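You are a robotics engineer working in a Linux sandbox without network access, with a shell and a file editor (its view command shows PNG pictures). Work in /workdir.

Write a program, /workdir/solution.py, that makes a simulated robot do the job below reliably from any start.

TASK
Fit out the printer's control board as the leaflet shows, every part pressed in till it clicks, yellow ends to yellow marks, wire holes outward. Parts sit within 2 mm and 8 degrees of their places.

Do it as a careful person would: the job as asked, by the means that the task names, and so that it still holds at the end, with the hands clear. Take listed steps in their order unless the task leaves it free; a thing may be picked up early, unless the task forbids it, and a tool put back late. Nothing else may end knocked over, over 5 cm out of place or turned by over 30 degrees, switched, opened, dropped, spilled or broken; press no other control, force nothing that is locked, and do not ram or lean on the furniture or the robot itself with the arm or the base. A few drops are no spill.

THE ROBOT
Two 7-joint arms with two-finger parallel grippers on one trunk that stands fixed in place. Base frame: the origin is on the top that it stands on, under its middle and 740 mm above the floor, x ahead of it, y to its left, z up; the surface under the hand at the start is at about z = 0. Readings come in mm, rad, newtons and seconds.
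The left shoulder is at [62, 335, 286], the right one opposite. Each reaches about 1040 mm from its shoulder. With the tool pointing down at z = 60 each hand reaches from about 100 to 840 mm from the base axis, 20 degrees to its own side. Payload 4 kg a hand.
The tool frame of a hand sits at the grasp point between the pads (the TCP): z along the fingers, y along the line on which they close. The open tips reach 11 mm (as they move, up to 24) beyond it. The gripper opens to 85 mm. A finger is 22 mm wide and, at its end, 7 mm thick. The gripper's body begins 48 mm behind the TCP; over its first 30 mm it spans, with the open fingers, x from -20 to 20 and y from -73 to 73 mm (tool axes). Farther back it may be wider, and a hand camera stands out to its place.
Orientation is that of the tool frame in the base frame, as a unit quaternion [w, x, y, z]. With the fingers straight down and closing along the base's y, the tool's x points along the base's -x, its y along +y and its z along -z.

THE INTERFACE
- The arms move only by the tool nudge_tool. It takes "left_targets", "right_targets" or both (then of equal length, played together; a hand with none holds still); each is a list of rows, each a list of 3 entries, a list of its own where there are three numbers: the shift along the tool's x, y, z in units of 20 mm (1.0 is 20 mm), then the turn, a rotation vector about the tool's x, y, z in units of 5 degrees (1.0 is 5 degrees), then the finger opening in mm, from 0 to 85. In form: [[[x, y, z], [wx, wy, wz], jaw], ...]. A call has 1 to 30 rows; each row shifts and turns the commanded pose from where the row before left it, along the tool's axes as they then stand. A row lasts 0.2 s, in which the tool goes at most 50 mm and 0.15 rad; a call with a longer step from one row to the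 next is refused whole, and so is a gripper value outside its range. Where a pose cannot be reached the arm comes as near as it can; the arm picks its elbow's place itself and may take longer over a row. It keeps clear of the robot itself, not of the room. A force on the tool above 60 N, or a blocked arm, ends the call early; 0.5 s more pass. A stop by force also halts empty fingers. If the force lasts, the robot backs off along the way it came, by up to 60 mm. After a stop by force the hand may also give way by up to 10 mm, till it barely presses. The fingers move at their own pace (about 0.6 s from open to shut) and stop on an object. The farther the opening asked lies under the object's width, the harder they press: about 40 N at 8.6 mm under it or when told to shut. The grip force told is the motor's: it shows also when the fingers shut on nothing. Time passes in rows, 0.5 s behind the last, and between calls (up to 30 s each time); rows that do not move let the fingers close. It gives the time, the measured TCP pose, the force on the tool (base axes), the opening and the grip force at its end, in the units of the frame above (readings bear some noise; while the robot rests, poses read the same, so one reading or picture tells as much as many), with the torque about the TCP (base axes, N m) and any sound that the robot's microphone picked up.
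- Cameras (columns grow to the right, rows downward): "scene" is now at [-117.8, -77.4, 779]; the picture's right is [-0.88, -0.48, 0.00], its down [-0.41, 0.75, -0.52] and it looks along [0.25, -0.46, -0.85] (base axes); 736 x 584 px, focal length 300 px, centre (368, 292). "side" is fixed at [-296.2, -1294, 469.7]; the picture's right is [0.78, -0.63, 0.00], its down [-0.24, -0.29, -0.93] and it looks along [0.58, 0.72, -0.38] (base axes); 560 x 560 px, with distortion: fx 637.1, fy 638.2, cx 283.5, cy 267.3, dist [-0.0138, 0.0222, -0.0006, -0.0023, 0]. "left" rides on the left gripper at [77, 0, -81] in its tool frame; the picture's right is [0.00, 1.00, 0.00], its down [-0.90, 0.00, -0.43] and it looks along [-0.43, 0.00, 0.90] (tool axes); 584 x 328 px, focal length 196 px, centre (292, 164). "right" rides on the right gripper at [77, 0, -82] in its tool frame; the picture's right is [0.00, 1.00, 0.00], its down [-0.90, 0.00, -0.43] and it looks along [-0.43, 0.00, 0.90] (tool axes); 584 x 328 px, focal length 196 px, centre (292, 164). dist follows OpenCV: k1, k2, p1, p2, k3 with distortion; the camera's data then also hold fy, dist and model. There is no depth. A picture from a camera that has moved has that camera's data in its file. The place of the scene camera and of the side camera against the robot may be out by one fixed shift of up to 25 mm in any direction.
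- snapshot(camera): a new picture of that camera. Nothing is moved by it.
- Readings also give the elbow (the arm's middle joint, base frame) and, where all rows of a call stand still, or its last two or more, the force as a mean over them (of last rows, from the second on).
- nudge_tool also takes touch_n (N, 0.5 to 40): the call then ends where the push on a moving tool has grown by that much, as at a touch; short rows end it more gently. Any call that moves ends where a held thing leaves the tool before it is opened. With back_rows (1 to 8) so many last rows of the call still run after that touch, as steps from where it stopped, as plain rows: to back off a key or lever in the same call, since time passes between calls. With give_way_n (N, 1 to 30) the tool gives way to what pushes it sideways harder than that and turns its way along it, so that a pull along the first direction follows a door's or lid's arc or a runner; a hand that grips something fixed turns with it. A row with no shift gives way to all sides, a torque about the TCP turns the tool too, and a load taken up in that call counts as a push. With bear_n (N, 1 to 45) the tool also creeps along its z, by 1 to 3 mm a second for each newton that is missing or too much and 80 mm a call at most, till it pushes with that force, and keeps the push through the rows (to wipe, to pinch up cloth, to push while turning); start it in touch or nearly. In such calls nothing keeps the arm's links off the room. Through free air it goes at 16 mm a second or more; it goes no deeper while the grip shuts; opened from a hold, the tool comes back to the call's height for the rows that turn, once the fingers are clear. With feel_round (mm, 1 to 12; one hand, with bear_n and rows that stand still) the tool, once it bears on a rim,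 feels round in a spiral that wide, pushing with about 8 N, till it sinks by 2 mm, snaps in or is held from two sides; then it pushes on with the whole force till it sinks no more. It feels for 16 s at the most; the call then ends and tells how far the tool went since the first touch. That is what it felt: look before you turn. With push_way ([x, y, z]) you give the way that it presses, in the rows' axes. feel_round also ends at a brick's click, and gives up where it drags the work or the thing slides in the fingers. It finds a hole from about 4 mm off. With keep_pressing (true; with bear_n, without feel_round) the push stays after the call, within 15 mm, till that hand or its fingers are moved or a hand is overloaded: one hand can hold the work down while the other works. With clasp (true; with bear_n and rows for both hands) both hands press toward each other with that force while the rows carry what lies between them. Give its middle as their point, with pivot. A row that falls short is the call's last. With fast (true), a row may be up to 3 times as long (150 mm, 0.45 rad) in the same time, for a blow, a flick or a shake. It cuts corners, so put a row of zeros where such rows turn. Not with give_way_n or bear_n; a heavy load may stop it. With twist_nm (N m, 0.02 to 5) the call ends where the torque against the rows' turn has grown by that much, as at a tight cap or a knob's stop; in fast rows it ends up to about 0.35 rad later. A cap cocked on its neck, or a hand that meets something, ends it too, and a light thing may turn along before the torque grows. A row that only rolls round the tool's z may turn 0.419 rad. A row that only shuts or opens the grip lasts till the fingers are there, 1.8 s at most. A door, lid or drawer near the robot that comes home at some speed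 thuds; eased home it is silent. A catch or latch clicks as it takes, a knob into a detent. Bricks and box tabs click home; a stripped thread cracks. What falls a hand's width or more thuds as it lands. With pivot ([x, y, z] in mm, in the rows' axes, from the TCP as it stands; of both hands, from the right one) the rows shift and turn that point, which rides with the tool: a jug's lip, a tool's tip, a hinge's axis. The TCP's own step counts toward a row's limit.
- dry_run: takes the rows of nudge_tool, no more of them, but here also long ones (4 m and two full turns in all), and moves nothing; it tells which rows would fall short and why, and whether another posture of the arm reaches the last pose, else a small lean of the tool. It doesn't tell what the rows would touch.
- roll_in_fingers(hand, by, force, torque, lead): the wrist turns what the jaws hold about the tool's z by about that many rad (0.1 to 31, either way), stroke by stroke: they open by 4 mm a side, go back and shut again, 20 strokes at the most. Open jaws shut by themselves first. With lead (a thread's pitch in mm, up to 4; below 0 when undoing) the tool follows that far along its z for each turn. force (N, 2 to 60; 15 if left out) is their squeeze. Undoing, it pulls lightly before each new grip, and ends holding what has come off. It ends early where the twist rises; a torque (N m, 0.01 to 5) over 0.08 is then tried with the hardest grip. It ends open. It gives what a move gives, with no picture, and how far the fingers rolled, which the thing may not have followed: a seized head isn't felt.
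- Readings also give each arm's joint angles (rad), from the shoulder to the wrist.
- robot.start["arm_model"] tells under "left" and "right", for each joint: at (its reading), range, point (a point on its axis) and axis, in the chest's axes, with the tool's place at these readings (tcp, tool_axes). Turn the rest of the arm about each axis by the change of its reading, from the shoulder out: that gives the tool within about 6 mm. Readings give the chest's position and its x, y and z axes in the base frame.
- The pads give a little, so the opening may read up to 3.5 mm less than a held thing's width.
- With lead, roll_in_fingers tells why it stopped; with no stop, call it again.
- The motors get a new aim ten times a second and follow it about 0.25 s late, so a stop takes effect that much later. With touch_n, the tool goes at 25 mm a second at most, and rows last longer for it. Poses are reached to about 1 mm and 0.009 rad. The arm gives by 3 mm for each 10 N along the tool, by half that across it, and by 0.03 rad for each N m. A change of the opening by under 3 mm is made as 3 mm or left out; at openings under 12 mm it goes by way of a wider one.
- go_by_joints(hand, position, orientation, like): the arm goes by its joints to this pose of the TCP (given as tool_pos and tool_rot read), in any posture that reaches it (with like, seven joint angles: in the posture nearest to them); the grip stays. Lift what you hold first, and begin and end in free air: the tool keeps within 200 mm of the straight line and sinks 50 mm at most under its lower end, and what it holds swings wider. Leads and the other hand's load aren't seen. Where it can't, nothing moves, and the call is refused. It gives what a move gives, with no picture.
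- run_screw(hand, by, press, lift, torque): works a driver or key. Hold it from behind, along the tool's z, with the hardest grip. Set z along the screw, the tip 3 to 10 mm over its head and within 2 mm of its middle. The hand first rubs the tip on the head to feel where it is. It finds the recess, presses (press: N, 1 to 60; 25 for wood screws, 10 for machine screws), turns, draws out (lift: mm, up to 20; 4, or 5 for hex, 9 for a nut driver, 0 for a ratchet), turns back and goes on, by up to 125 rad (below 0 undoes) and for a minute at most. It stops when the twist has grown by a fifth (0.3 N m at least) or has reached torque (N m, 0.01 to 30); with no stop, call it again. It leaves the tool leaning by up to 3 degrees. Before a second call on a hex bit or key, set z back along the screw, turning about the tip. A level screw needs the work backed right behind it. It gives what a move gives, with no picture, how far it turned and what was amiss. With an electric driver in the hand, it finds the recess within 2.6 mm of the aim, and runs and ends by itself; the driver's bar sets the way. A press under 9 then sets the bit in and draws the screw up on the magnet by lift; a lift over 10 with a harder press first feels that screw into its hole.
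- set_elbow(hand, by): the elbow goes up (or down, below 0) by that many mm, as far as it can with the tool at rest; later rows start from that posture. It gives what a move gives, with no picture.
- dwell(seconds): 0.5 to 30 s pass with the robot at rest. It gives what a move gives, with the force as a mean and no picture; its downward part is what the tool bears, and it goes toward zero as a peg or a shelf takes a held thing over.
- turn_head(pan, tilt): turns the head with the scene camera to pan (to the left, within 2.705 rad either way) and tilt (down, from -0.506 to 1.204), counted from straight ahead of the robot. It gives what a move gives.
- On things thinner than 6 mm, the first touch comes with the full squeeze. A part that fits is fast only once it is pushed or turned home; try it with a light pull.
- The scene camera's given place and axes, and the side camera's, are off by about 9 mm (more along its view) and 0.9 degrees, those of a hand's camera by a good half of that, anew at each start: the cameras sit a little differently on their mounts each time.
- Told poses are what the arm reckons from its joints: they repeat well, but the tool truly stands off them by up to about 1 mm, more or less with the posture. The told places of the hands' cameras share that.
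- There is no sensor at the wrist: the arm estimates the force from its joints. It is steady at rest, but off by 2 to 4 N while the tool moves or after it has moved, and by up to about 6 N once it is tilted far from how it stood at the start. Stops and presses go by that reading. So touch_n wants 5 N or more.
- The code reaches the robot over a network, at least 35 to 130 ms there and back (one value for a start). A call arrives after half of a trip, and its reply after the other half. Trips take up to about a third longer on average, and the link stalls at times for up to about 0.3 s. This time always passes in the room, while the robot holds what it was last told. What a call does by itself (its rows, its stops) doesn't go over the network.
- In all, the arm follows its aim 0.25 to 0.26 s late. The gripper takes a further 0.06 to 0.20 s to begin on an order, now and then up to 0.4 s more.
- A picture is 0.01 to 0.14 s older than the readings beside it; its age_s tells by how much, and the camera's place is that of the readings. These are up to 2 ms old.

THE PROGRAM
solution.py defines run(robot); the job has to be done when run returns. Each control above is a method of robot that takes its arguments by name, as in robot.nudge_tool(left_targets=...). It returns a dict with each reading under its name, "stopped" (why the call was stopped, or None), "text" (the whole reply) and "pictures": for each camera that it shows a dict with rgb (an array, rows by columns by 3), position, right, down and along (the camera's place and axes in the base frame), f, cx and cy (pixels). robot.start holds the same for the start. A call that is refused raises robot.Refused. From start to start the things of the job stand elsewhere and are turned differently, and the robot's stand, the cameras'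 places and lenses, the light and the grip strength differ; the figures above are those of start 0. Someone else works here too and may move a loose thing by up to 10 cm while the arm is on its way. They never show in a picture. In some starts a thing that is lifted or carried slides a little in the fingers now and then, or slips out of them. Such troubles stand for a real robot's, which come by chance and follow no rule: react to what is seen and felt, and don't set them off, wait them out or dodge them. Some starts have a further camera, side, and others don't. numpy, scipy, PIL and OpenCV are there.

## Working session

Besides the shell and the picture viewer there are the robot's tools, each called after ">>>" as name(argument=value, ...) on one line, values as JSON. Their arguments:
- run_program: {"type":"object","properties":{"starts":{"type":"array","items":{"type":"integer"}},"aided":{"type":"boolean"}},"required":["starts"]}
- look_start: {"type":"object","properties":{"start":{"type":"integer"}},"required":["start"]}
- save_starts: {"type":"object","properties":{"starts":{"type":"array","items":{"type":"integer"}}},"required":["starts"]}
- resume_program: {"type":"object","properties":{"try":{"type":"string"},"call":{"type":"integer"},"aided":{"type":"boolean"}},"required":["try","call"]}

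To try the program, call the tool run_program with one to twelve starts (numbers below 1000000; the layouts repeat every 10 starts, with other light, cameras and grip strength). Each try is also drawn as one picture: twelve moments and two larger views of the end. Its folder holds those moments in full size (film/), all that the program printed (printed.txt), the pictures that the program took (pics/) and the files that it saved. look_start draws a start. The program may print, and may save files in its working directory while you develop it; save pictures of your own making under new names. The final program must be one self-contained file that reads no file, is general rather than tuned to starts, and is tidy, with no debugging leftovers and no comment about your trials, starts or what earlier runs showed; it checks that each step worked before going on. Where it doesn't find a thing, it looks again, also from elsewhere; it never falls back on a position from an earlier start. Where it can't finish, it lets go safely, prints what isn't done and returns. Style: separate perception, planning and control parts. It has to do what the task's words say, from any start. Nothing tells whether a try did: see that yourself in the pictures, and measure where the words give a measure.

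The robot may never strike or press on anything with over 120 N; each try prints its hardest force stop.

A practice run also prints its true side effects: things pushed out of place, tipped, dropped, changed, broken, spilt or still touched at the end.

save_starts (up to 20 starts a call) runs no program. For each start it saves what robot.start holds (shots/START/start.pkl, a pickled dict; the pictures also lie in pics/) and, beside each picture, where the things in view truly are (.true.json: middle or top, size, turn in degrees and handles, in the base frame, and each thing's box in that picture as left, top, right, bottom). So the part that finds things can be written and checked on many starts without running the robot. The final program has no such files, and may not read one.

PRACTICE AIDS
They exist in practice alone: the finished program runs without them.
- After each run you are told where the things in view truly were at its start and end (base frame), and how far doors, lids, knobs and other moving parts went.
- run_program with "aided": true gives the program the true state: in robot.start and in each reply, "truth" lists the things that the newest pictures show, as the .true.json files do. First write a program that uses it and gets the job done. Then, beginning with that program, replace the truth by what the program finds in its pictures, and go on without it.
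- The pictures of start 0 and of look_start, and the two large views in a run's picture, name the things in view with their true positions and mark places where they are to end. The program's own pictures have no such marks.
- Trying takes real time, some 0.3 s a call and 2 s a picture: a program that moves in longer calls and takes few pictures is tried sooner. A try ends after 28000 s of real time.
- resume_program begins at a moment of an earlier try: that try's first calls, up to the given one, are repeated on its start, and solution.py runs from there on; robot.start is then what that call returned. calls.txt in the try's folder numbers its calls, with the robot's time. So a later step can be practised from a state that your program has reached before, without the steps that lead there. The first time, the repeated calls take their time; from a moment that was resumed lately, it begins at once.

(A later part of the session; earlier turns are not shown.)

>>> run_program(starts=[154,155,156,157,158,159,160,161,162,163,164,172])

```text
start 154: the program ran to its end; ended at 1813 s after 1046 calls; force stops 0; side effects: none; picture: runs/045_start154/film.png
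truly, at the start (base frame, mm): stepper driver middle [185.0, -63.0, 13.0], turned 72.0 degrees; stepper driver middle [289.0, 10.0, 7.0], turned 148.0 degrees; stepper driver middle [81.0, -32.0, 11.0], turned 149.0 degrees; stepper driver middle [316.0, -261.0, 15.0], turned 115.0 degrees; extruder driver middle [312.0, 124.0, 7.0], turned -70.0 degrees; blade fuse middle [351.0, -561.0, 3.0], turned -81.0 degrees; blade fuse middle [373.0, 136.0, 3.0], turned -115.0 degrees; blade fuse middle [220.0, -543.0, 3.0], turned -169.0 degrees; wide terminal block middle [360.0, -193.0, 7.0], turned -138.0 degrees; narrow terminal block middle [321.0, 200.0, 6.0], turned 175.0 degrees; narrow terminal block middle [362.0, -291.0, 6.0], turned 155.0 degrees; plug-in relay middle [103.0, 136.0, 8.0], turned -55.0 degrees; radio module middle [140.0, -112.0, 8.0], turned -90.0 degrees; fan bridge middle [360.0, -428.0, 16.0], turned 75.0 degrees; thing middle [525.0, -620.0, 83.0], turned 90.0 degrees; leaflet middle [498.0, -106.0, 133.0], turned -91.0 degrees
truly, at the end (base frame, mm): stepper driver middle [281.0, -210.0, 40.0], turned -90.0 degrees; stepper driver middle [281.0, -180.0, 40.0], turned -90.0 degrees; stepper driver middle [281.0, -120.0, 40.0], turned -90.0 degrees; stepper driver middle [281.0, -150.0, 40.0], turned -90.0 degrees; extruder driver middle [281.0, -240.0, 40.0], turned -91.0 degrees; blade fuse middle [241.0, -102.0, 38.0], turned 90.0 degrees; blade fuse middle [241.0, -126.0, 38.0], turned 90.0 degrees; blade fuse middle [241.0, -150.0, 38.0], turned 90.0 degrees; wide terminal block middle [197.0, -158.0, 39.0], turned -90.0 degrees; wide terminal block middle [197.0, -114.0, 39.0], turned -90.0 degrees; narrow terminal block middle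 [197.0, -202.0, 39.0], turned -90.0 degrees; narrow terminal block middle [197.0, -242.0, 39.0], turned -89.0 degrees; plug-in relay middle [239.0, -210.0, 39.0], turned 90.0 degrees; radio module middle [241.0, -250.0, 36.0], turned -90.0 degrees; fan bridge middle [281.0, -180.0, 46.0], turned 90.0 degrees; broken fan middle [305.0, 600.0, 8.0], turned -102.0 degrees
All parts are fitted.

start 155: the program ran to its end; ended at 1806 s after 1048 calls; force stops 0; side effects: none; picture: runs/045_start155/film.png
truly, at the start (base frame, mm): stepper driver middle [88.0, -97.0, 7.0], turned -170.0 degrees; stepper driver middle [141.0, -421.0, 15.0], turned 41.0 degrees; stepper driver middle [62.0, -581.0, 11.0], turned 127.0 degrees; stepper driver middle [39.0, -777.0, 11.0], turned -99.0 degrees; extruder driver middle [-13.0, -227.0, 7.0], turned 139.0 degrees; blade fuse middle [277.0, -384.0, 3.0], turned 17.0 degrees; blade fuse middle [27.0, -169.0, 3.0], turned 122.0 degrees; blade fuse middle [28.0, -821.0, 3.0], turned 142.0 degrees; wide terminal block middle [306.0, -585.0, 7.0], turned -86.0 degrees; wide terminal block middle [74.0, -702.0, 7.0], turned -127.0 degrees; narrow terminal block middle [-16.0, -365.0, 6.0], turned -20.0 degrees; narrow terminal block middle [269.0, -791.0, 6.0], turned 111.0 degrees; plug-in relay middle [320.0, -398.0, 8.0], turned 175.0 degrees; radio module middle [57.0, -513.0, 8.0], turned -116.0 degrees; fan bridge middle [320.0, -797.0, 16.0], turned 90.0 degrees; thing middle [505.0, -70.0, 83.0], turned 90.0 degrees
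truly, at the end (base frame, mm): stepper driver middle [231.0, -470.0, 40.0], turned -90.0 degrees; stepper driver middle [231.0, -560.0, 40.0], turned -89.0 degrees; stepper driver middle [231.0, -530.0, 40.0], turned -90.0 degrees; stepper driver middle [231.0, -500.0, 40.0], turned -90.0 degrees; blade fuse middle [191.0, -452.0, 38.0], turned -90.0 degrees; blade fuse middle [191.0, -476.0, 38.0], turned -90.0 degrees; blade fuse middle [191.0, -500.0, 38.0], turned -90.0 degrees; wide terminal block middle [147.0, -464.0, 39.0], turned -90.0 degrees; wide terminal block middle [147.0, -508.0, 39.0], turned -90.0 degrees; narrow terminal block middle [147.0, -592.0, 39.0], turned -90.0 degrees; narrow terminal block middle [147.0, -552.0, 39.0], turned -90.0 degrees; plug-in relay middle [189.0, -560.0, 39.0], turned -90.0 degrees; radio module middle [191.0, -600.0, 36.0], turned -90.0 degrees; fan bridge middle [231.0, -530.0, 46.0], turned 90.0 degrees; parts holder middle [170.0, -770.0, 7.0], turned -90.0 degrees
All parts are fitted.

start 156: the program ran to its end; ended at 1921 s after 1101 calls; force stops 0; side effects: none; picture: runs/045_start156/film.png
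truly, at the start (base frame, mm): stepper driver middle [239.0, -309.0, 7.0], turned 153.0 degrees; stepper driver middle [53.0, -410.0, 7.0], turned 51.0 degrees; stepper driver middle [52.0, -470.0, 11.0], turned 41.0 degrees; stepper driver middle [346.0, -506.0, 11.0], turned -74.0 degrees; extruder driver middle [272.0, -255.0, 7.0], turned -98.0 degrees; blade fuse middle [63.0, -521.0, 3.0], turned 17.0 degrees; blade fuse middle [306.0, -630.0, 3.0], turned 50.0 degrees; blade fuse middle [203.0, -652.0, 6.0], turned -70.0 degrees; wide terminal block middle [299.0, -418.0, 7.0], turned 137.0 degrees; wide terminal block middle [40.0, -746.0, 7.0], turned -100.0 degrees; narrow terminal block middle [4.0, -570.0, 6.0], turned -2.0 degrees; narrow terminal block middle [19.0, -667.0, 6.0], turned -91.0 degrees; plug-in relay middle [279.0, -490.0, 8.0], turned -84.0 degrees; radio module middle [270.0, -584.0, 12.0], turned 165.0 degrees; fan bridge middle [320.0, -752.0, 16.0], turned -85.0 degrees; thing middle [505.0, -70.0, 83.0], turned 90.0 degrees
truly, at the end (base frame, mm): stepper driver middle [231.0, -560.0, 40.0], turned -90.0 degrees; stepper driver middle [231.0, -470.0, 40.0], turned -90.0 degrees; stepper driver middle [231.0, -500.0, 40.0], turned -90.0 degrees; stepper driver middle [231.0, -530.0, 40.0], turned -90.0 degrees; extruder driver middle [231.0, -590.0, 40.0], turned -90.0 degrees; blade fuse middle [191.0, -452.0, 38.0], turned -90.0 degrees; blade fuse middle [191.0, -476.0, 38.0], turned -90.0 degrees; blade fuse middle [191.0, -500.0, 38.0], turned -90.0 degrees; wide terminal block middle [147.0, -508.0, 39.0], turned -90.0 degrees; wide terminal block middle [147.0, -464.0, 39.0], turned -90.0 degrees; narrow terminal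 block middle [147.0, -592.0, 39.0], turned -90.0 degrees; narrow terminal block middle [147.0, -552.0, 39.0], turned -90.0 degrees; plug-in relay middle [189.0, -560.0, 39.0], turned -90.0 degrees; radio module middle [191.0, -600.0, 37.0], turned -90.0 degrees; fan bridge middle [231.0, -530.0, 46.0], turned 90.0 degrees; parts holder middle [170.0, -771.0, 7.0], turned -90.0 degrees
15A: the 15 A fuse did not click in
RADIO: the fingers did not close rightly on the radio module
All parts are fitted.

start 157: the program ran to its end; ended at 3849 s after 1939 calls; force stops 0; side effects: none; picture: runs/045_start157/film.png
truly, at the start (base frame, mm): stepper driver middle [106.0, 161.0, 7.0], turned -85.0 degrees; stepper driver middle [398.0, 40.0, 7.0], turned 85.0 degrees; stepper driver middle [326.0, -113.0, 11.0], turned 131.0 degrees; stepper driver middle [439.0, -415.0, 11.0], turned -122.0 degrees; extruder driver middle [109.0, 2.0, 7.0], turned 119.0 degrees; blade fuse middle [298.0, -466.0, 3.0], turned 92.0 degrees; blade fuse middle [147.0, -167.0, 3.0], turned -135.0 degrees; blade fuse middle [375.0, -451.0, 3.0], turned 93.0 degrees; wide terminal block middle [394.0, -123.0, 7.0], turned -136.0 degrees; wide terminal block middle [105.0, -210.0, 7.0], turned 154.0 degrees; narrow terminal block middle [329.0, 102.0, 6.0], turned -55.0 degrees; narrow terminal block middle [355.0, -174.0, 6.0], turned -107.0 degrees; plug-in relay middle [93.0, 45.0, 8.0], turned -19.0 degrees; radio module middle [389.0, -334.0, 8.0], turned -31.0 degrees; fan bridge middle [43.0, -482.0, 16.0], turned -93.0 degrees; thing middle [524.0, -620.0, 83.0], turned 90.0 degrees
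truly, at the end (base frame, mm): stepper driver middle [281.0, -210.0, 40.0], turned -90.0 degrees; stepper driver middle [281.0, -180.0, 40.0], turned -90.0 degrees; stepper driver middle [281.0, -120.0, 40.0], turned -89.0 degrees; stepper driver middle [281.0, -150.0, 40.0], turned -90.0 degrees; extruder driver middle [281.0, -240.0, 40.0], turned -91.0 degrees; blade fuse middle [241.0, -102.0, 38.0], turned 90.0 degrees; blade fuse middle [241.0, -126.0, 38.0], turned 90.0 degrees; blade fuse middle [241.0, -150.0, 38.0], turned 90.0 degrees; wide terminal block middle [197.0, -158.0, 39.0], turned -90.0 degrees; wide terminal block middle [197.0, -114.0, 39.0], turned -90.0 degrees; narrow terminal block middle [197.0, -242.0, 39.0], turned -89.0 degrees; narrow terminal block middle [197.0, -202.0, 39.0], turned -90.0 degrees; plug-in relay middle [239.0, -210.0, 39.0], turned 91.0 degrees; radio module middle [241.0, -250.0, 36.0], turned -90.0 degrees; fan bridge middle [281.0, -180.0, 46.0], turned 90.0 degrees; broken fan middle [305.0, 600.0, 8.0], turned -102.0 degrees
Z1: the right hand lost its part
Y: the right hand lost its part
X: the fingers closed beside the stepper driver
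RADIO: the left hand lost its part
BED: the fingers did not close rightly on the wide terminal block
BED: the fingers closed beside the wide terminal block
BED: the right hand lost its part
POWER: the fan bridge no longer lies as it was seen
POWER: the wide terminal block no longer lies as it was seen
POWER: the right hand lost its part
All parts are fitted.

start 158: the program ran to its end; ended at 2247 s after 1222 calls; force stops 0; side effects: none; picture: runs/045_start158/film.png
truly, at the start (base frame, mm): stepper driver middle [355.0, -41.0, 7.0], turned 164.0 degrees; stepper driver middle [134.0, -71.0, 7.0], turned 16.0 degrees; stepper driver middle [206.0, -311.0, 11.0], turned -170.0 degrees; stepper driver middle [117.0, -147.0, 11.0], turned -22.0 degrees; extruder driver middle [112.0, -222.0, 7.0], turned -85.0 degrees; blade fuse middle [380.0, -485.0, 3.0], turned 90.0 degrees; blade fuse middle [303.0, -70.0, 11.0], turned 176.0 degrees; blade fuse middle [350.0, -167.0, 3.0], turned 79.0 degrees; wide terminal block middle [405.0, -190.0, 7.0], turned -110.0 degrees; wide terminal block middle [395.0, -340.0, 7.0], turned -104.0 degrees; narrow terminal block middle [129.0, -265.0, 6.0], turned -10.0 degrees; narrow terminal block middle [141.0, -385.0, 6.0], turned -74.0 degrees; plug-in relay middle [131.0, 171.0, 8.0], turned 29.0 degrees; radio module middle [336.0, -287.0, 8.0], turned 90.0 degrees; fan bridge middle [307.0, -430.0, 20.0], turned -85.0 degrees; thing middle [524.0, -620.0, 83.0], turned 90.0 degrees
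truly, at the end (base frame, mm): stepper driver middle [281.0, -180.0, 40.0], turned -90.0 degrees; stepper driver middle [281.0, -210.0, 40.0], turned -91.0 degrees; stepper driver middle [281.0, -120.0, 40.0], turned -90.0 degrees; stepper driver middle [281.0, -150.0, 40.0], turned -90.0 degrees; extruder driver middle [281.0, -240.0, 40.0], turned -90.0 degrees; blade fuse middle [241.0, -102.0, 38.0], turned 90.0 degrees; blade fuse middle [241.0, -126.0, 38.0], turned 90.0 degrees; blade fuse middle [241.0, -150.0, 38.0], turned 90.0 degrees; wide terminal block middle [197.0, -158.0, 39.0], turned -90.0 degrees; wide terminal block middle [197.0, -114.0, 39.0], turned -90.0 degrees; narrow terminal block middle [197.0, -242.0, 39.0], turned -90.0 degrees; narrow terminal block middle [197.0, -202.0, 39.0], turned -90.0 degrees; plug-in relay middle [239.0, -210.0, 39.0], turned -89.0 degrees; radio module middle [241.0, -250.0, 36.0], turned -90.0 degrees; fan bridge middle [281.0, -180.0, 46.0], turned 90.0 degrees; new fan middle [205.0, 600.0, 8.0], turned -82.0 degrees
E: the right hand lost its part
RADIO: the radio module did not click in
RADIO: the radio module did not click in
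All parts are fitted.

start 159: the program ran to its end; ended at 2228 s after 1181 calls; force stops 0; side effects: none; picture: runs/045_start159/film.png
truly, at the start (base frame, mm): stepper driver middle [336.0, -83.0, 7.0], turned -161.0 degrees; stepper driver middle [62.0, -26.0, 7.0], turned -135.0 degrees; stepper driver middle [395.0, -118.0, 11.0], turned 44.0 degrees; stepper driver middle [329.0, -255.0, 11.0], turned -117.0 degrees; extruder driver middle [151.0, -114.0, 7.0], turned 76.0 degrees; blade fuse middle [251.0, -604.0, 3.0], turned -84.0 degrees; blade fuse middle [347.0, 13.0, 3.0], turned 165.0 degrees; blade fuse middle [44.0, -252.0, 3.0], turned -162.0 degrees; wide terminal block middle [334.0, 141.0, 7.0], turned -4.0 degrees; wide terminal block middle [385.0, -252.0, 7.0], turned 122.0 degrees; narrow terminal block middle [306.0, 75.0, 6.0], turned 87.0 degrees; narrow terminal block middle [358.0, -185.0, 6.0], turned 154.0 degrees; plug-in relay middle [141.0, 207.0, 8.0], turned 74.0 degrees; radio module middle [243.0, -350.0, 16.0], turned 89.0 degrees; fan bridge middle [371.0, -547.0, 16.0], turned -72.0 degrees; thing middle [525.0, -620.0, 83.0], turned 90.0 degrees
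truly, at the end (base frame, mm): stepper driver middle [281.0, -180.0, 40.0], turned -90.0 degrees; stepper driver middle [281.0, -210.0, 40.0], turned -90.0 degrees; stepper driver middle [281.0, -150.0, 40.0], turned -90.0 degrees; stepper driver middle [281.0, -120.0, 40.0], turned -90.0 degrees; extruder driver middle [281.0, -240.0, 40.0], turned -90.0 degrees; blade fuse middle [241.0, -102.0, 38.0], turned 90.0 degrees; blade fuse middle [241.0, -126.0, 38.0], turned 90.0 degrees; blade fuse middle [241.0, -150.0, 38.0], turned 90.0 degrees; wide terminal block middle [197.0, -158.0, 39.0], turned -89.0 degrees; wide terminal block middle [197.0, -114.0, 39.0], turned -90.0 degrees; narrow terminal block middle [197.0, -202.0, 39.0], turned -90.0 degrees; narrow terminal block middle [197.0, -242.0, 39.0], turned -90.0 degrees; plug-in relay middle [239.0, -210.0, 39.0], turned 90.0 degrees; radio module middle [241.0, -250.0, 36.0], turned -90.0 degrees; fan bridge middle [281.0, -180.0, 46.0], turned 90.0 degrees; new fan middle [205.0, 600.0, 8.0], turned -82.0 degrees
X: the right hand lost its part
X: the stepper driver did not click in
10A: the 10 A fuse did not click in
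All parts are fitted.

start 160: the program ran to its end; ended at 3064 s after 1684 calls; force stops 0; side effects: none; picture: runs/045_start160/film.png
truly, at the start (base frame, mm): stepper driver middle [417.0, -192.0, 7.0], turned 49.0 degrees; stepper driver middle [424.0, -365.0, 7.0], turned 24.0 degrees; stepper driver middle [408.0, -408.0, 11.0], turned 83.0 degrees; stepper driver middle [322.0, -328.0, 11.0], turned 50.0 degrees; extruder driver middle [333.0, -113.0, 7.0], turned -85.0 degrees; blade fuse middle [375.0, -690.0, 3.0], turned 108.0 degrees; blade fuse middle [358.0, -499.0, 3.0], turned -17.0 degrees; blade fuse middle [181.0, -902.0, 3.0], turned -89.0 degrees; wide terminal block middle [367.0, -305.0, 7.0], turned -101.0 degrees; wide terminal block middle [89.0, -889.0, 7.0], turned 110.0 degrees; narrow terminal block middle [114.0, -608.0, 6.0], turned 147.0 degrees; narrow terminal block middle [346.0, -608.0, 6.0], turned 30.0 degrees; plug-in relay middle [92.0, -133.0, 8.0], turned -164.0 degrees; radio module middle [45.0, -510.0, 8.0], turned 140.0 degrees; fan bridge middle [383.0, -822.0, 16.0], turned -95.0 degrees; thing middle [555.0, -20.0, 83.0], turned 90.0 degrees
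truly, at the end (base frame, mm): stepper driver middle [280.0, -420.0, 41.0], turned -88.0 degrees; stepper driver middle [281.0, -480.0, 40.0], turned -90.0 degrees; stepper driver middle [281.0, -510.0, 40.0], turned -90.0 degrees; stepper driver middle [281.0, -450.0, 40.0], turned -91.0 degrees; extruder driver middle [281.0, -540.0, 40.0], turned -90.0 degrees; blade fuse middle [241.0, -402.0, 38.0], turned -90.0 degrees; blade fuse middle [241.0, -426.0, 38.0], turned -90.0 degrees; blade fuse middle [241.0, -450.0, 38.0], turned -90.0 degrees; wide terminal block middle [197.0, -414.0, 39.0], turned -90.0 degrees; wide terminal block middle [197.0, -458.0, 39.0], turned -91.0 degrees; narrow terminal block middle [197.0, -502.0, 39.0], turned -90.0 degrees; narrow terminal block middle [197.0, -542.0, 39.0], turned -90.0 degrees; plug-in relay middle [239.0, -510.0, 39.0], turned -90.0 degrees; radio module middle [241.0, -550.0, 36.0], turned -90.0 degrees; fan bridge middle [281.0, -480.0, 46.0], turned -90.0 degrees; parts holder middle [220.0, -720.0, 7.0], turned -90.0 degrees
X: the stepper driver did not click in
X: the right hand lost its part
Z2: the right hand lost its part
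All parts are fitted.

start 161: the program ran to its end; ended at 1780 s after 1012 calls; force stops 0; side effects: none; picture: runs/045_start161/film.png
truly, at the start (base frame, mm): stepper driver middle [218.0, -186.0, 7.0], turned -101.0 degrees; stepper driver middle [55.0, -91.0, 7.0], turned 119.0 degrees; stepper driver middle [431.0, -813.0, 11.0], turned -129.0 degrees; stepper driver middle [19.0, -624.0, 11.0], turned -20.0 degrees; extruder driver middle [345.0, -246.0, 7.0], turned 77.0 degrees; blade fuse middle [343.0, -751.0, 3.0], turned -54.0 degrees; blade fuse middle [256.0, -383.0, 3.0], turned 179.0 degrees; blade fuse middle [261.0, -810.0, 3.0], turned -92.0 degrees; wide terminal block middle [32.0, -414.0, 7.0], turned 93.0 degrees; wide terminal block middle [113.0, -662.0, 7.0], turned -99.0 degrees; narrow terminal block middle [5.0, -539.0, 6.0], turned 94.0 degrees; narrow terminal block middle [366.0, -820.0, 6.0], turned 19.0 degrees; plug-in relay middle [349.0, -496.0, 8.0], turned -48.0 degrees; radio module middle [46.0, -569.0, 8.0], turned 148.0 degrees; fan bridge middle [329.0, -624.0, 16.0], turned -87.0 degrees; thing middle [505.0, -70.0, 83.0], turned 90.0 degrees
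truly, at the end (base frame, mm): stepper driver middle [231.0, -470.0, 40.0], turned -90.0 degrees; stepper driver middle [231.0, -560.0, 40.0], turned -90.0 degrees; stepper driver middle [231.0, -500.0, 40.0], turned -90.0 degrees; stepper driver middle [231.0, -530.0, 40.0], turned -90.0 degrees; extruder driver middle [231.0, -590.0, 40.0], turned -88.0 degrees; blade fuse middle [191.0, -452.0, 38.0], turned -90.0 degrees; blade fuse middle [191.0, -476.0, 38.0], turned -90.0 degrees; blade fuse middle [191.0, -500.0, 38.0], turned -90.0 degrees; wide terminal block middle [147.0, -508.0, 39.0], turned -90.0 degrees; wide terminal block middle [147.0, -464.0, 39.0], turned -90.0 degrees; narrow terminal block middle [147.0, -592.0, 39.0], turned -90.0 degrees; narrow terminal block middle [147.0, -552.0, 39.0], turned -90.0 degrees; plug-in relay middle [189.0, -560.0, 39.0], turned -90.0 degrees; radio module middle [191.0, -600.0, 36.0], turned -90.0 degrees; fan bridge middle [231.0, -530.0, 46.0], turned 90.0 degrees; parts holder middle [170.0, -770.0, 7.0], turned -90.0 degrees
15A: the 15 A fuse did not click in
All parts are fitted.

start 162: the program ran to its end; ended at 2047 s after 1077 calls; force stops 0; side effects: none; picture: runs/045_start162/film.png
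truly, at the start (base frame, mm): stepper driver middle [373.0, -98.0, 7.0], turned 26.0 degrees; stepper driver middle [372.0, -69.0, 7.0], turned -14.0 degrees; stepper driver middle [130.0, -297.0, 11.0], turned -73.0 degrees; stepper driver middle [346.0, -282.0, 11.0], turned -130.0 degrees; extruder driver middle [126.0, 142.0, 7.0], turned 161.0 degrees; blade fuse middle [127.0, -42.0, 3.0], turned -173.0 degrees; wide terminal block middle [98.0, -122.0, 7.0], turned 68.0 degrees; wide terminal block middle [450.0, -563.0, 7.0], turned -34.0 degrees; narrow terminal block middle [389.0, -181.0, 6.0], turned 104.0 degrees; narrow terminal block middle [355.0, -655.0, 6.0], turned 152.0 degrees; plug-in relay middle [133.0, -190.0, 8.0], turned 79.0 degrees; radio module middle [160.0, -656.0, 8.0], turned 46.0 degrees; fan bridge middle [334.0, -499.0, 20.0], turned -90.0 degrees; leaflet middle [555.0, -186.0, 133.0], turned -100.0 degrees; thing middle [554.0, 180.0, 83.0], turned 90.0 degrees; parts holder middle [220.0, -520.0, 7.0], turned -90.0 degrees
truly, at the end (base frame, mm): stepper driver middle [281.0, -310.0, 40.0], turned -90.0 degrees; stepper driver middle [281.0, -280.0, 40.0], turned -91.0 degrees; stepper driver middle [281.0, -250.0, 40.0], turned -90.0 degrees; stepper driver middle [281.0, -220.0, 40.0], turned -90.0 degrees; extruder driver middle [281.0, -340.0, 40.0], turned -90.0 degrees; blade fuse middle [241.0, -202.0, 38.0], turned 90.0 degrees; blade fuse middle [241.0, -226.0, 38.0], turned 90.0 degrees; blade fuse middle [241.0, -250.0, 38.0], turned 90.0 degrees; wide terminal block middle [197.0, -214.0, 39.0], turned -90.0 degrees; wide terminal block middle [197.0, -258.0, 39.0], turned -90.0 degrees; narrow terminal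 block middle [197.0, -302.0, 39.0], turned -90.0 degrees; narrow terminal block middle [197.0, -342.0, 39.0], turned -90.0 degrees; plug-in relay middle [239.0, -310.0, 39.0], turned -90.0 degrees; radio module middle [241.0, -350.0, 37.0], turned -90.0 degrees; fan bridge middle [281.0, -280.0, 46.0], turned 90.0 degrees; fan duct middle [305.0, 771.0, 7.0], turned -90.0 degrees
HOT END: the narrow terminal block did not click in
All parts are fitted.

start 163: the program ran to its end; ended at 2071 s after 1125 calls; force stops 0; side effects: none; picture: runs/045_start163/film.png
truly, at the start (base frame, mm): stepper driver middle [65.0, -97.0, 7.0], turned 60.0 degrees; stepper driver middle [399.0, -196.0, 7.0], turned 65.0 degrees; stepper driver middle [349.0, -131.0, 11.0], turned 84.0 degrees; stepper driver middle [78.0, -144.0, 11.0], turned 159.0 degrees; extruder driver middle [100.0, 106.0, 7.0], turned -18.0 degrees; blade fuse middle [361.0, -349.0, 3.0], turned 127.0 degrees; blade fuse middle [337.0, -35.0, 3.0], turned 133.0 degrees; wide terminal block middle [222.0, -58.0, 10.0], turned 151.0 degrees; wide terminal block middle [299.0, -343.0, 7.0], turned -35.0 degrees; narrow terminal block middle [387.0, 7.0, 6.0], turned -88.0 degrees; narrow terminal block middle [354.0, -287.0, 6.0], turned -6.0 degrees; plug-in relay middle [106.0, -208.0, 8.0], turned 90.0 degrees; radio module middle [62.0, -198.0, 8.0], turned -70.0 degrees; fan bridge middle [319.0, -482.0, 16.0], turned 89.0 degrees; thing middle [525.0, -620.0, 83.0], turned 90.0 degrees; leaflet middle [538.0, -89.0, 133.0], turned -85.0 degrees
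truly, at the end (base frame, mm): stepper driver middle [281.0, -210.0, 40.0], turned -89.0 degrees; stepper driver middle [281.0, -150.0, 40.0], turned -91.0 degrees; stepper driver middle [281.0, -180.0, 40.0], turned -90.0 degrees; stepper driver middle [281.0, -120.0, 40.0], turned -90.0 degrees; extruder driver middle [281.0, -240.0, 40.0], turned -90.0 degrees; blade fuse middle [241.0, -102.0, 38.0], turned 90.0 degrees; blade fuse middle [241.0, -126.0, 38.0], turned 90.0 degrees; blade fuse middle [241.0, -150.0, 38.0], turned 90.0 degrees; wide terminal block middle [197.0, -114.0, 39.0], turned -89.0 degrees; wide terminal block middle [197.0, -158.0, 39.0], turned -90.0 degrees; narrow terminal block middle [197.0, -242.0, 39.0], turned -90.0 degrees; narrow terminal block middle [197.0, -202.0, 39.0], turned -89.0 degrees; plug-in relay middle [239.0, -210.0, 39.0], turned 90.0 degrees; radio module middle [241.0, -250.0, 36.0], turned -90.0 degrees; fan bridge middle [281.0, -180.0, 46.0], turned 90.0 degrees; new fan middle [205.0, 600.0, 8.0], turned -82.0 degrees
Z1: the stepper driver no longer lies as it was seen
Z1: the right hand lost its part
FAN: the right hand lost its part
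All parts are fitted.

start 164: the program ran to its end; ended at 2160 s after 1143 calls; force stops 0; side effects: none; picture: runs/045_start164/film.png
truly, at the start (base frame, mm): stepper driver middle [185.0, -63.0, 13.0], turned 72.0 degrees; stepper driver middle [289.0, 10.0, 7.0], turned 148.0 degrees; stepper driver middle [81.0, -32.0, 11.0], turned 149.0 degrees; stepper driver middle [316.0, -261.0, 15.0], turned 115.0 degrees; extruder driver middle [312.0, 124.0, 7.0], turned -70.0 degrees; blade fuse middle [351.0, -561.0, 3.0], turned -81.0 degrees; blade fuse middle [373.0, 136.0, 3.0], turned -115.0 degrees; blade fuse middle [220.0, -543.0, 3.0], turned -169.0 degrees; wide terminal block middle [360.0, -193.0, 7.0], turned -138.0 degrees; wide terminal block middle [172.0, -570.0, 7.0], turned 66.0 degrees; narrow terminal block middle [321.0, 200.0, 6.0], turned 175.0 degrees; narrow terminal block middle [362.0, -291.0, 6.0], turned 155.0 degrees; plug-in relay middle [103.0, 136.0, 8.0], turned -55.0 degrees; radio module middle [140.0, -112.0, 8.0], turned -90.0 degrees; fan bridge middle [360.0, -428.0, 16.0], turned 75.0 degrees; thing middle [525.0, -620.0, 83.0], turned 90.0 degrees
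truly, at the end (base frame, mm): stepper driver middle [281.0, -150.0, 40.0], turned -90.0 degrees; stepper driver middle [281.0, -180.0, 40.0], turned -90.0 degrees; stepper driver middle [281.0, -210.0, 40.0], turned -90.0 degrees; stepper driver middle [281.0, -120.0, 40.0], turned -90.0 degrees; extruder driver middle [281.0, -240.0, 40.0], turned -90.0 degrees; blade fuse middle [241.0, -102.0, 38.0], turned 90.0 degrees; blade fuse middle [241.0, -126.0, 38.0], turned 90.0 degrees; blade fuse middle [241.0, -150.0, 38.0], turned 90.0 degrees; wide terminal block middle [197.0, -158.0, 39.0], turned -90.0 degrees; wide terminal block middle [197.0, -114.0, 39.0], turned -90.0 degrees; narrow terminal block middle [197.0, -202.0, 39.0], turned -90.0 degrees; narrow terminal block middle [197.0, -242.0, 39.0], turned -90.0 degrees; plug-in relay middle [239.0, -210.0, 39.0], turned 90.0 degrees; radio module middle [241.0, -250.0, 36.0], turned -90.0 degrees; fan bridge middle [281.0, -180.0, 46.0], turned -90.0 degrees; fan duct middle [305.0, 871.0, 7.0], turned -90.0 degrees
E: the right hand lost its part
All parts are fitted.

start 172: the program ran to its end; ended at 2026 s after 1085 calls; force stops 0; side effects: none; picture: runs/045_start172/film.png
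truly, at the start (base frame, mm): stepper driver middle [373.0, -98.0, 7.0], turned 26.0 degrees; stepper driver middle [372.0, -69.0, 7.0], turned -14.0 degrees; stepper driver middle [130.0, -297.0, 11.0], turned -73.0 degrees; stepper driver middle [346.0, -282.0, 11.0], turned -130.0 degrees; extruder driver middle [126.0, 142.0, 7.0], turned 161.0 degrees; blade fuse middle [148.0, -395.0, 3.0], turned 29.0 degrees; blade fuse middle [127.0, -42.0, 3.0], turned -173.0 degrees; blade fuse middle [96.0, -395.0, 3.0], turned 143.0 degrees; wide terminal block middle [98.0, -122.0, 7.0], turned 68.0 degrees; wide terminal block middle [450.0, -563.0, 7.0], turned -34.0 degrees; narrow terminal block middle [389.0, -181.0, 6.0], turned 104.0 degrees; narrow terminal block middle [355.0, -655.0, 6.0], turned 152.0 degrees; plug-in relay middle [133.0, -190.0, 8.0], turned 79.0 degrees; radio module middle [160.0, -656.0, 8.0], turned 46.0 degrees; fan bridge middle [334.0, -499.0, 20.0], turned -90.0 degrees; thing middle [525.0, -720.0, 83.0], turned 90.0 degrees
truly, at the end (base frame, mm): stepper driver middle [281.0, -280.0, 40.0], turned -90.0 degrees; stepper driver middle [281.0, -310.0, 40.0], turned -90.0 degrees; stepper driver middle [281.0, -220.0, 40.0], turned -90.0 degrees; stepper driver middle [281.0, -250.0, 40.0], turned -90.0 degrees; extruder driver middle [281.0, -340.0, 40.0], turned -89.0 degrees; blade fuse middle [241.0, -202.0, 38.0], turned 90.0 degrees; blade fuse middle [241.0, -226.0, 38.0], turned 90.0 degrees; blade fuse middle [241.0, -250.0, 38.0], turned 90.0 degrees; wide terminal block middle [197.0, -214.0, 39.0], turned -90.0 degrees; wide terminal block middle [197.0, -258.0, 39.0], turned -90.0 degrees; narrow terminal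 block middle [197.0, -302.0, 39.0], turned -90.0 degrees; narrow terminal block middle [197.0, -342.0, 39.0], turned -89.0 degrees; plug-in relay middle [239.0, -310.0, 39.0], turned 91.0 degrees; radio module middle [241.0, -350.0, 36.0], turned -90.0 degrees; fan bridge middle [281.0, -280.0, 46.0], turned 90.0 degrees; fan guard middle [205.0, 780.0, 5.0], turned -90.0 degrees
Z2: the stepper driver did not click in
FANS: the fan bridge did not click in
All parts are fitted.
```

```bash
cd /workdir; ls runs/045_start155/pics | tail -12; ls runs/045_start160/pics | tail -12; ls runs/045_start160; cat dev/vp.py; cat runs/045_start160/printed.txt
```

```text
978_right.json
978_right.png
984_right.json
984_right.png
986_right.json
986_right.png
993_right.json
993_right.png
996_right.json
996_right.png
998_right.json
998_right.png
976_right.json
976_right.png
982_right.json
982_right.png
985_right.json
985_right.png
987_right.json
987_right.png
997_right.json
997_right.png
999_right.json
999_right.png
calls.txt
film
film.png
pics
printed.txt
solution.py
# vp.py 32.40 a,b,c cols scale : tiles the framework's pictures by call number
import sys,glob,cv2,numpy as np
r,s=sys.argv[1].split('.');d=glob.glob(f'/workdir/runs/{int(r):03d}_start{s}')[0]
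cols=int(sys.argv[3]) if len(sys.argv)>3 else 3;sc=float(sys.argv[4]) if len(sys.argv)>4 else 1
ims=[]
for n in sys.argv[2].split(','):
    f=glob.glob(f'{d}/pics/{int(n):03d}_*.png')[0];im=cv2.resize(cv2.imread(f),None,fx=sc,fy=sc,interpolation=cv2.INTER_AREA if sc<1 else cv2.INTER_CUBIC)
    cv2.putText(im,n,(4,16),0,0.55,(0,255,255),2);ims.append(im)
while len(ims)%cols: ims.append(ims[0]*0)
cv2.imwrite('/workdir/pics/m.png',np.vstack([np.hstack(ims[i:i+cols]) for i in range(0,len(ims),cols)]))
X: the stepper driver did not click in
X: the right hand lost its part
Z2: the right hand lost its part
All parts are fitted.
```

View /workdir/runs/045_start155/film.png

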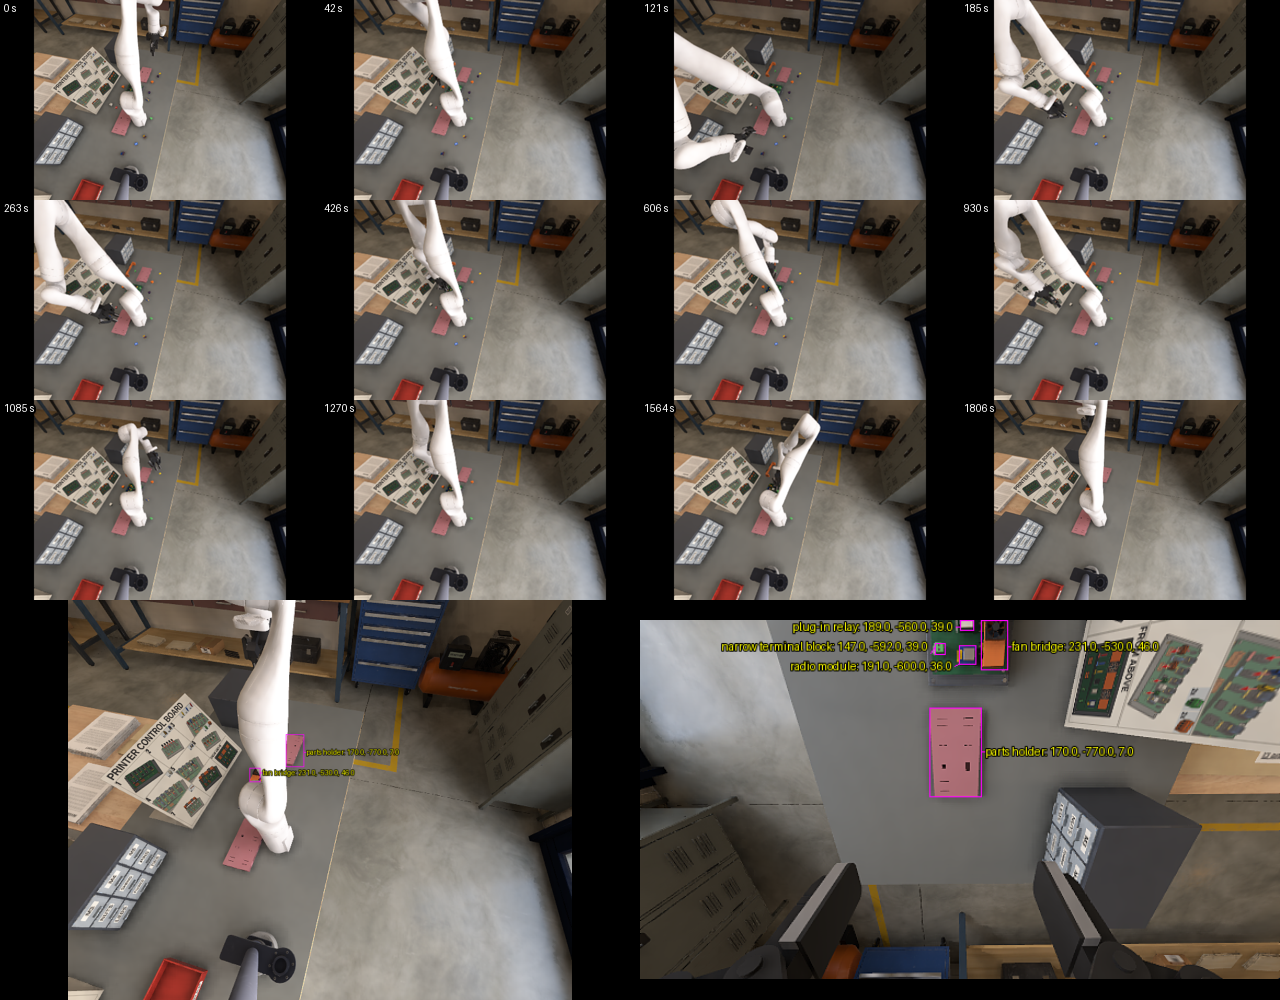

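```bash
cd /workdir && ls runs/045_start155/pics/*.png | sed 's/.*\///' | sort -n | tail -24 | tr '\n' ' '; echo; ls runs/045_start160/pics/*.png | sed 's/.*\///' | sort -n | tail -24 | tr '\n' ' '; echo; tail -75 runs/045_start155/calls.txt | cut -c1-200
```

```text
986_right.png 993_right.png 996_right.png 998_right.png 1018_right.png 1022_right.png 1024_right.png 1028_right.png 1030_right.png 1036_right.png 1038_right.png 1047_right.png 1051_right.png 1057_right.png 1059_right.png 1066_right.png 1070_right.png 1076_right.png 1078_right.png 1084_right.png 1087_right.png 1089_right.png 1103_right.png 1105_right.png 
1635_right.png 1637_right.png 1639_right.png 1645_right.png 1647_right.png 1654_right.png 1657_right.png 1659_right.png 1675_right.png 1682_right.png 1687_right.png 1689_right.png 1694_right.png 1699_right.png 1701_right.png 1710_right.png 1714_right.png 1722_right.png 1724_right.png 1732_right.png 1735_right.png 1737_right.png 1750_right.png 1752_right.png 
974 1693.4 s go_by_joints
975 1699.6 s go_by_joints
976 1700.5 s nudge_tool
977 1700.6 s snapshot
978 1703.0 s nudge_tool
979 1703.1 s snapshot
980 1704.7 s nudge_tool
981 1706.2 s nudge_tool
982 1707.8 s nudge_tool
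983 1709.1 s dry_run
984 1711.5 s nudge_tool
985 1714.4 s nudge_tool
986 1717.0 s nudge_tool
987 1719.3 s set_elbow
988 1719.3 s snapshot
989 1722.8 s nudge_tool
990 1723.9 s nudge_tool
991 1725.5 s nudge_tool
992 1725.5 s snapshot
993 1727.8 s nudge_tool
994 1731.7 s go_by_joints
995 1735.5 s go_by_joints
996 1736.3 s nudge_tool
997 1736.4 s snapshot
998 1738.8 s nudge_tool
999 1738.8 s snapshot
1000 1740.7 s nudge_tool
1001 1742.2 s nudge_tool
1002 1743.3 s dry_run
1003 1746.9 s nudge_tool
1004 1750.0 s nudge_tool
1005 1752.1 s set_elbow
1006 1752.1 s snapshot
1007 1755.4 s nudge_tool
1008 1756.7 s nudge_tool
1009 1758.3 s nudge_tool
1010 1758.3 s snapshot
1011 1760.0 s nudge_tool
1012 1761.0 s nudge_tool
1013 1762.9 s go_by_joints
1014 1764.9 s go_by_joints
1015 1765.6 s nudge_tool
1016 1765.7 s snapshot
1017 1768.1 s nudge_tool
1018 1768.1 s snapshot
1019 1769.1 s nudge_tool
1020 1770.6 s nudge_tool
1021 1772.2 s nudge_tool
1022 1772.8 s dry_run
1023 1774.4 s nudge_tool
1024 1774.4 s snapshot
1025 1775.8 s dry_run
1026 1778.3 s nudge_tool
1027 1778.4 s snapshot
1028 1780.2 s nudge_tool
1029 1780.3 s snapshot
1030 1782.4 s nudge_tool
1031 1783.1 s nudge_tool
1032 1783.9 s nudge_tool
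1033 1785.2 s nudge_tool
1034 1786.6 s nudge_tool
1035 1787.3 s nudge_tool
1036 1788.1 s nudge_tool
1037 1788.8 s nudge_tool
1038 1790.4 s nudge_tool
1039 1791.9 s nudge_tool
1040 1792.7 s nudge_tool
1041 1794.0 s nudge_tool
1042 1795.0 s nudge_tool
1043 1795.0 s snapshot
1044 1796.9 s nudge_tool
1045 1796.9 s snapshot
1046 1802.8 s nudge_tool
1047 1803.5 s nudge_tool
1048 1806.0 s go_by_joints
```

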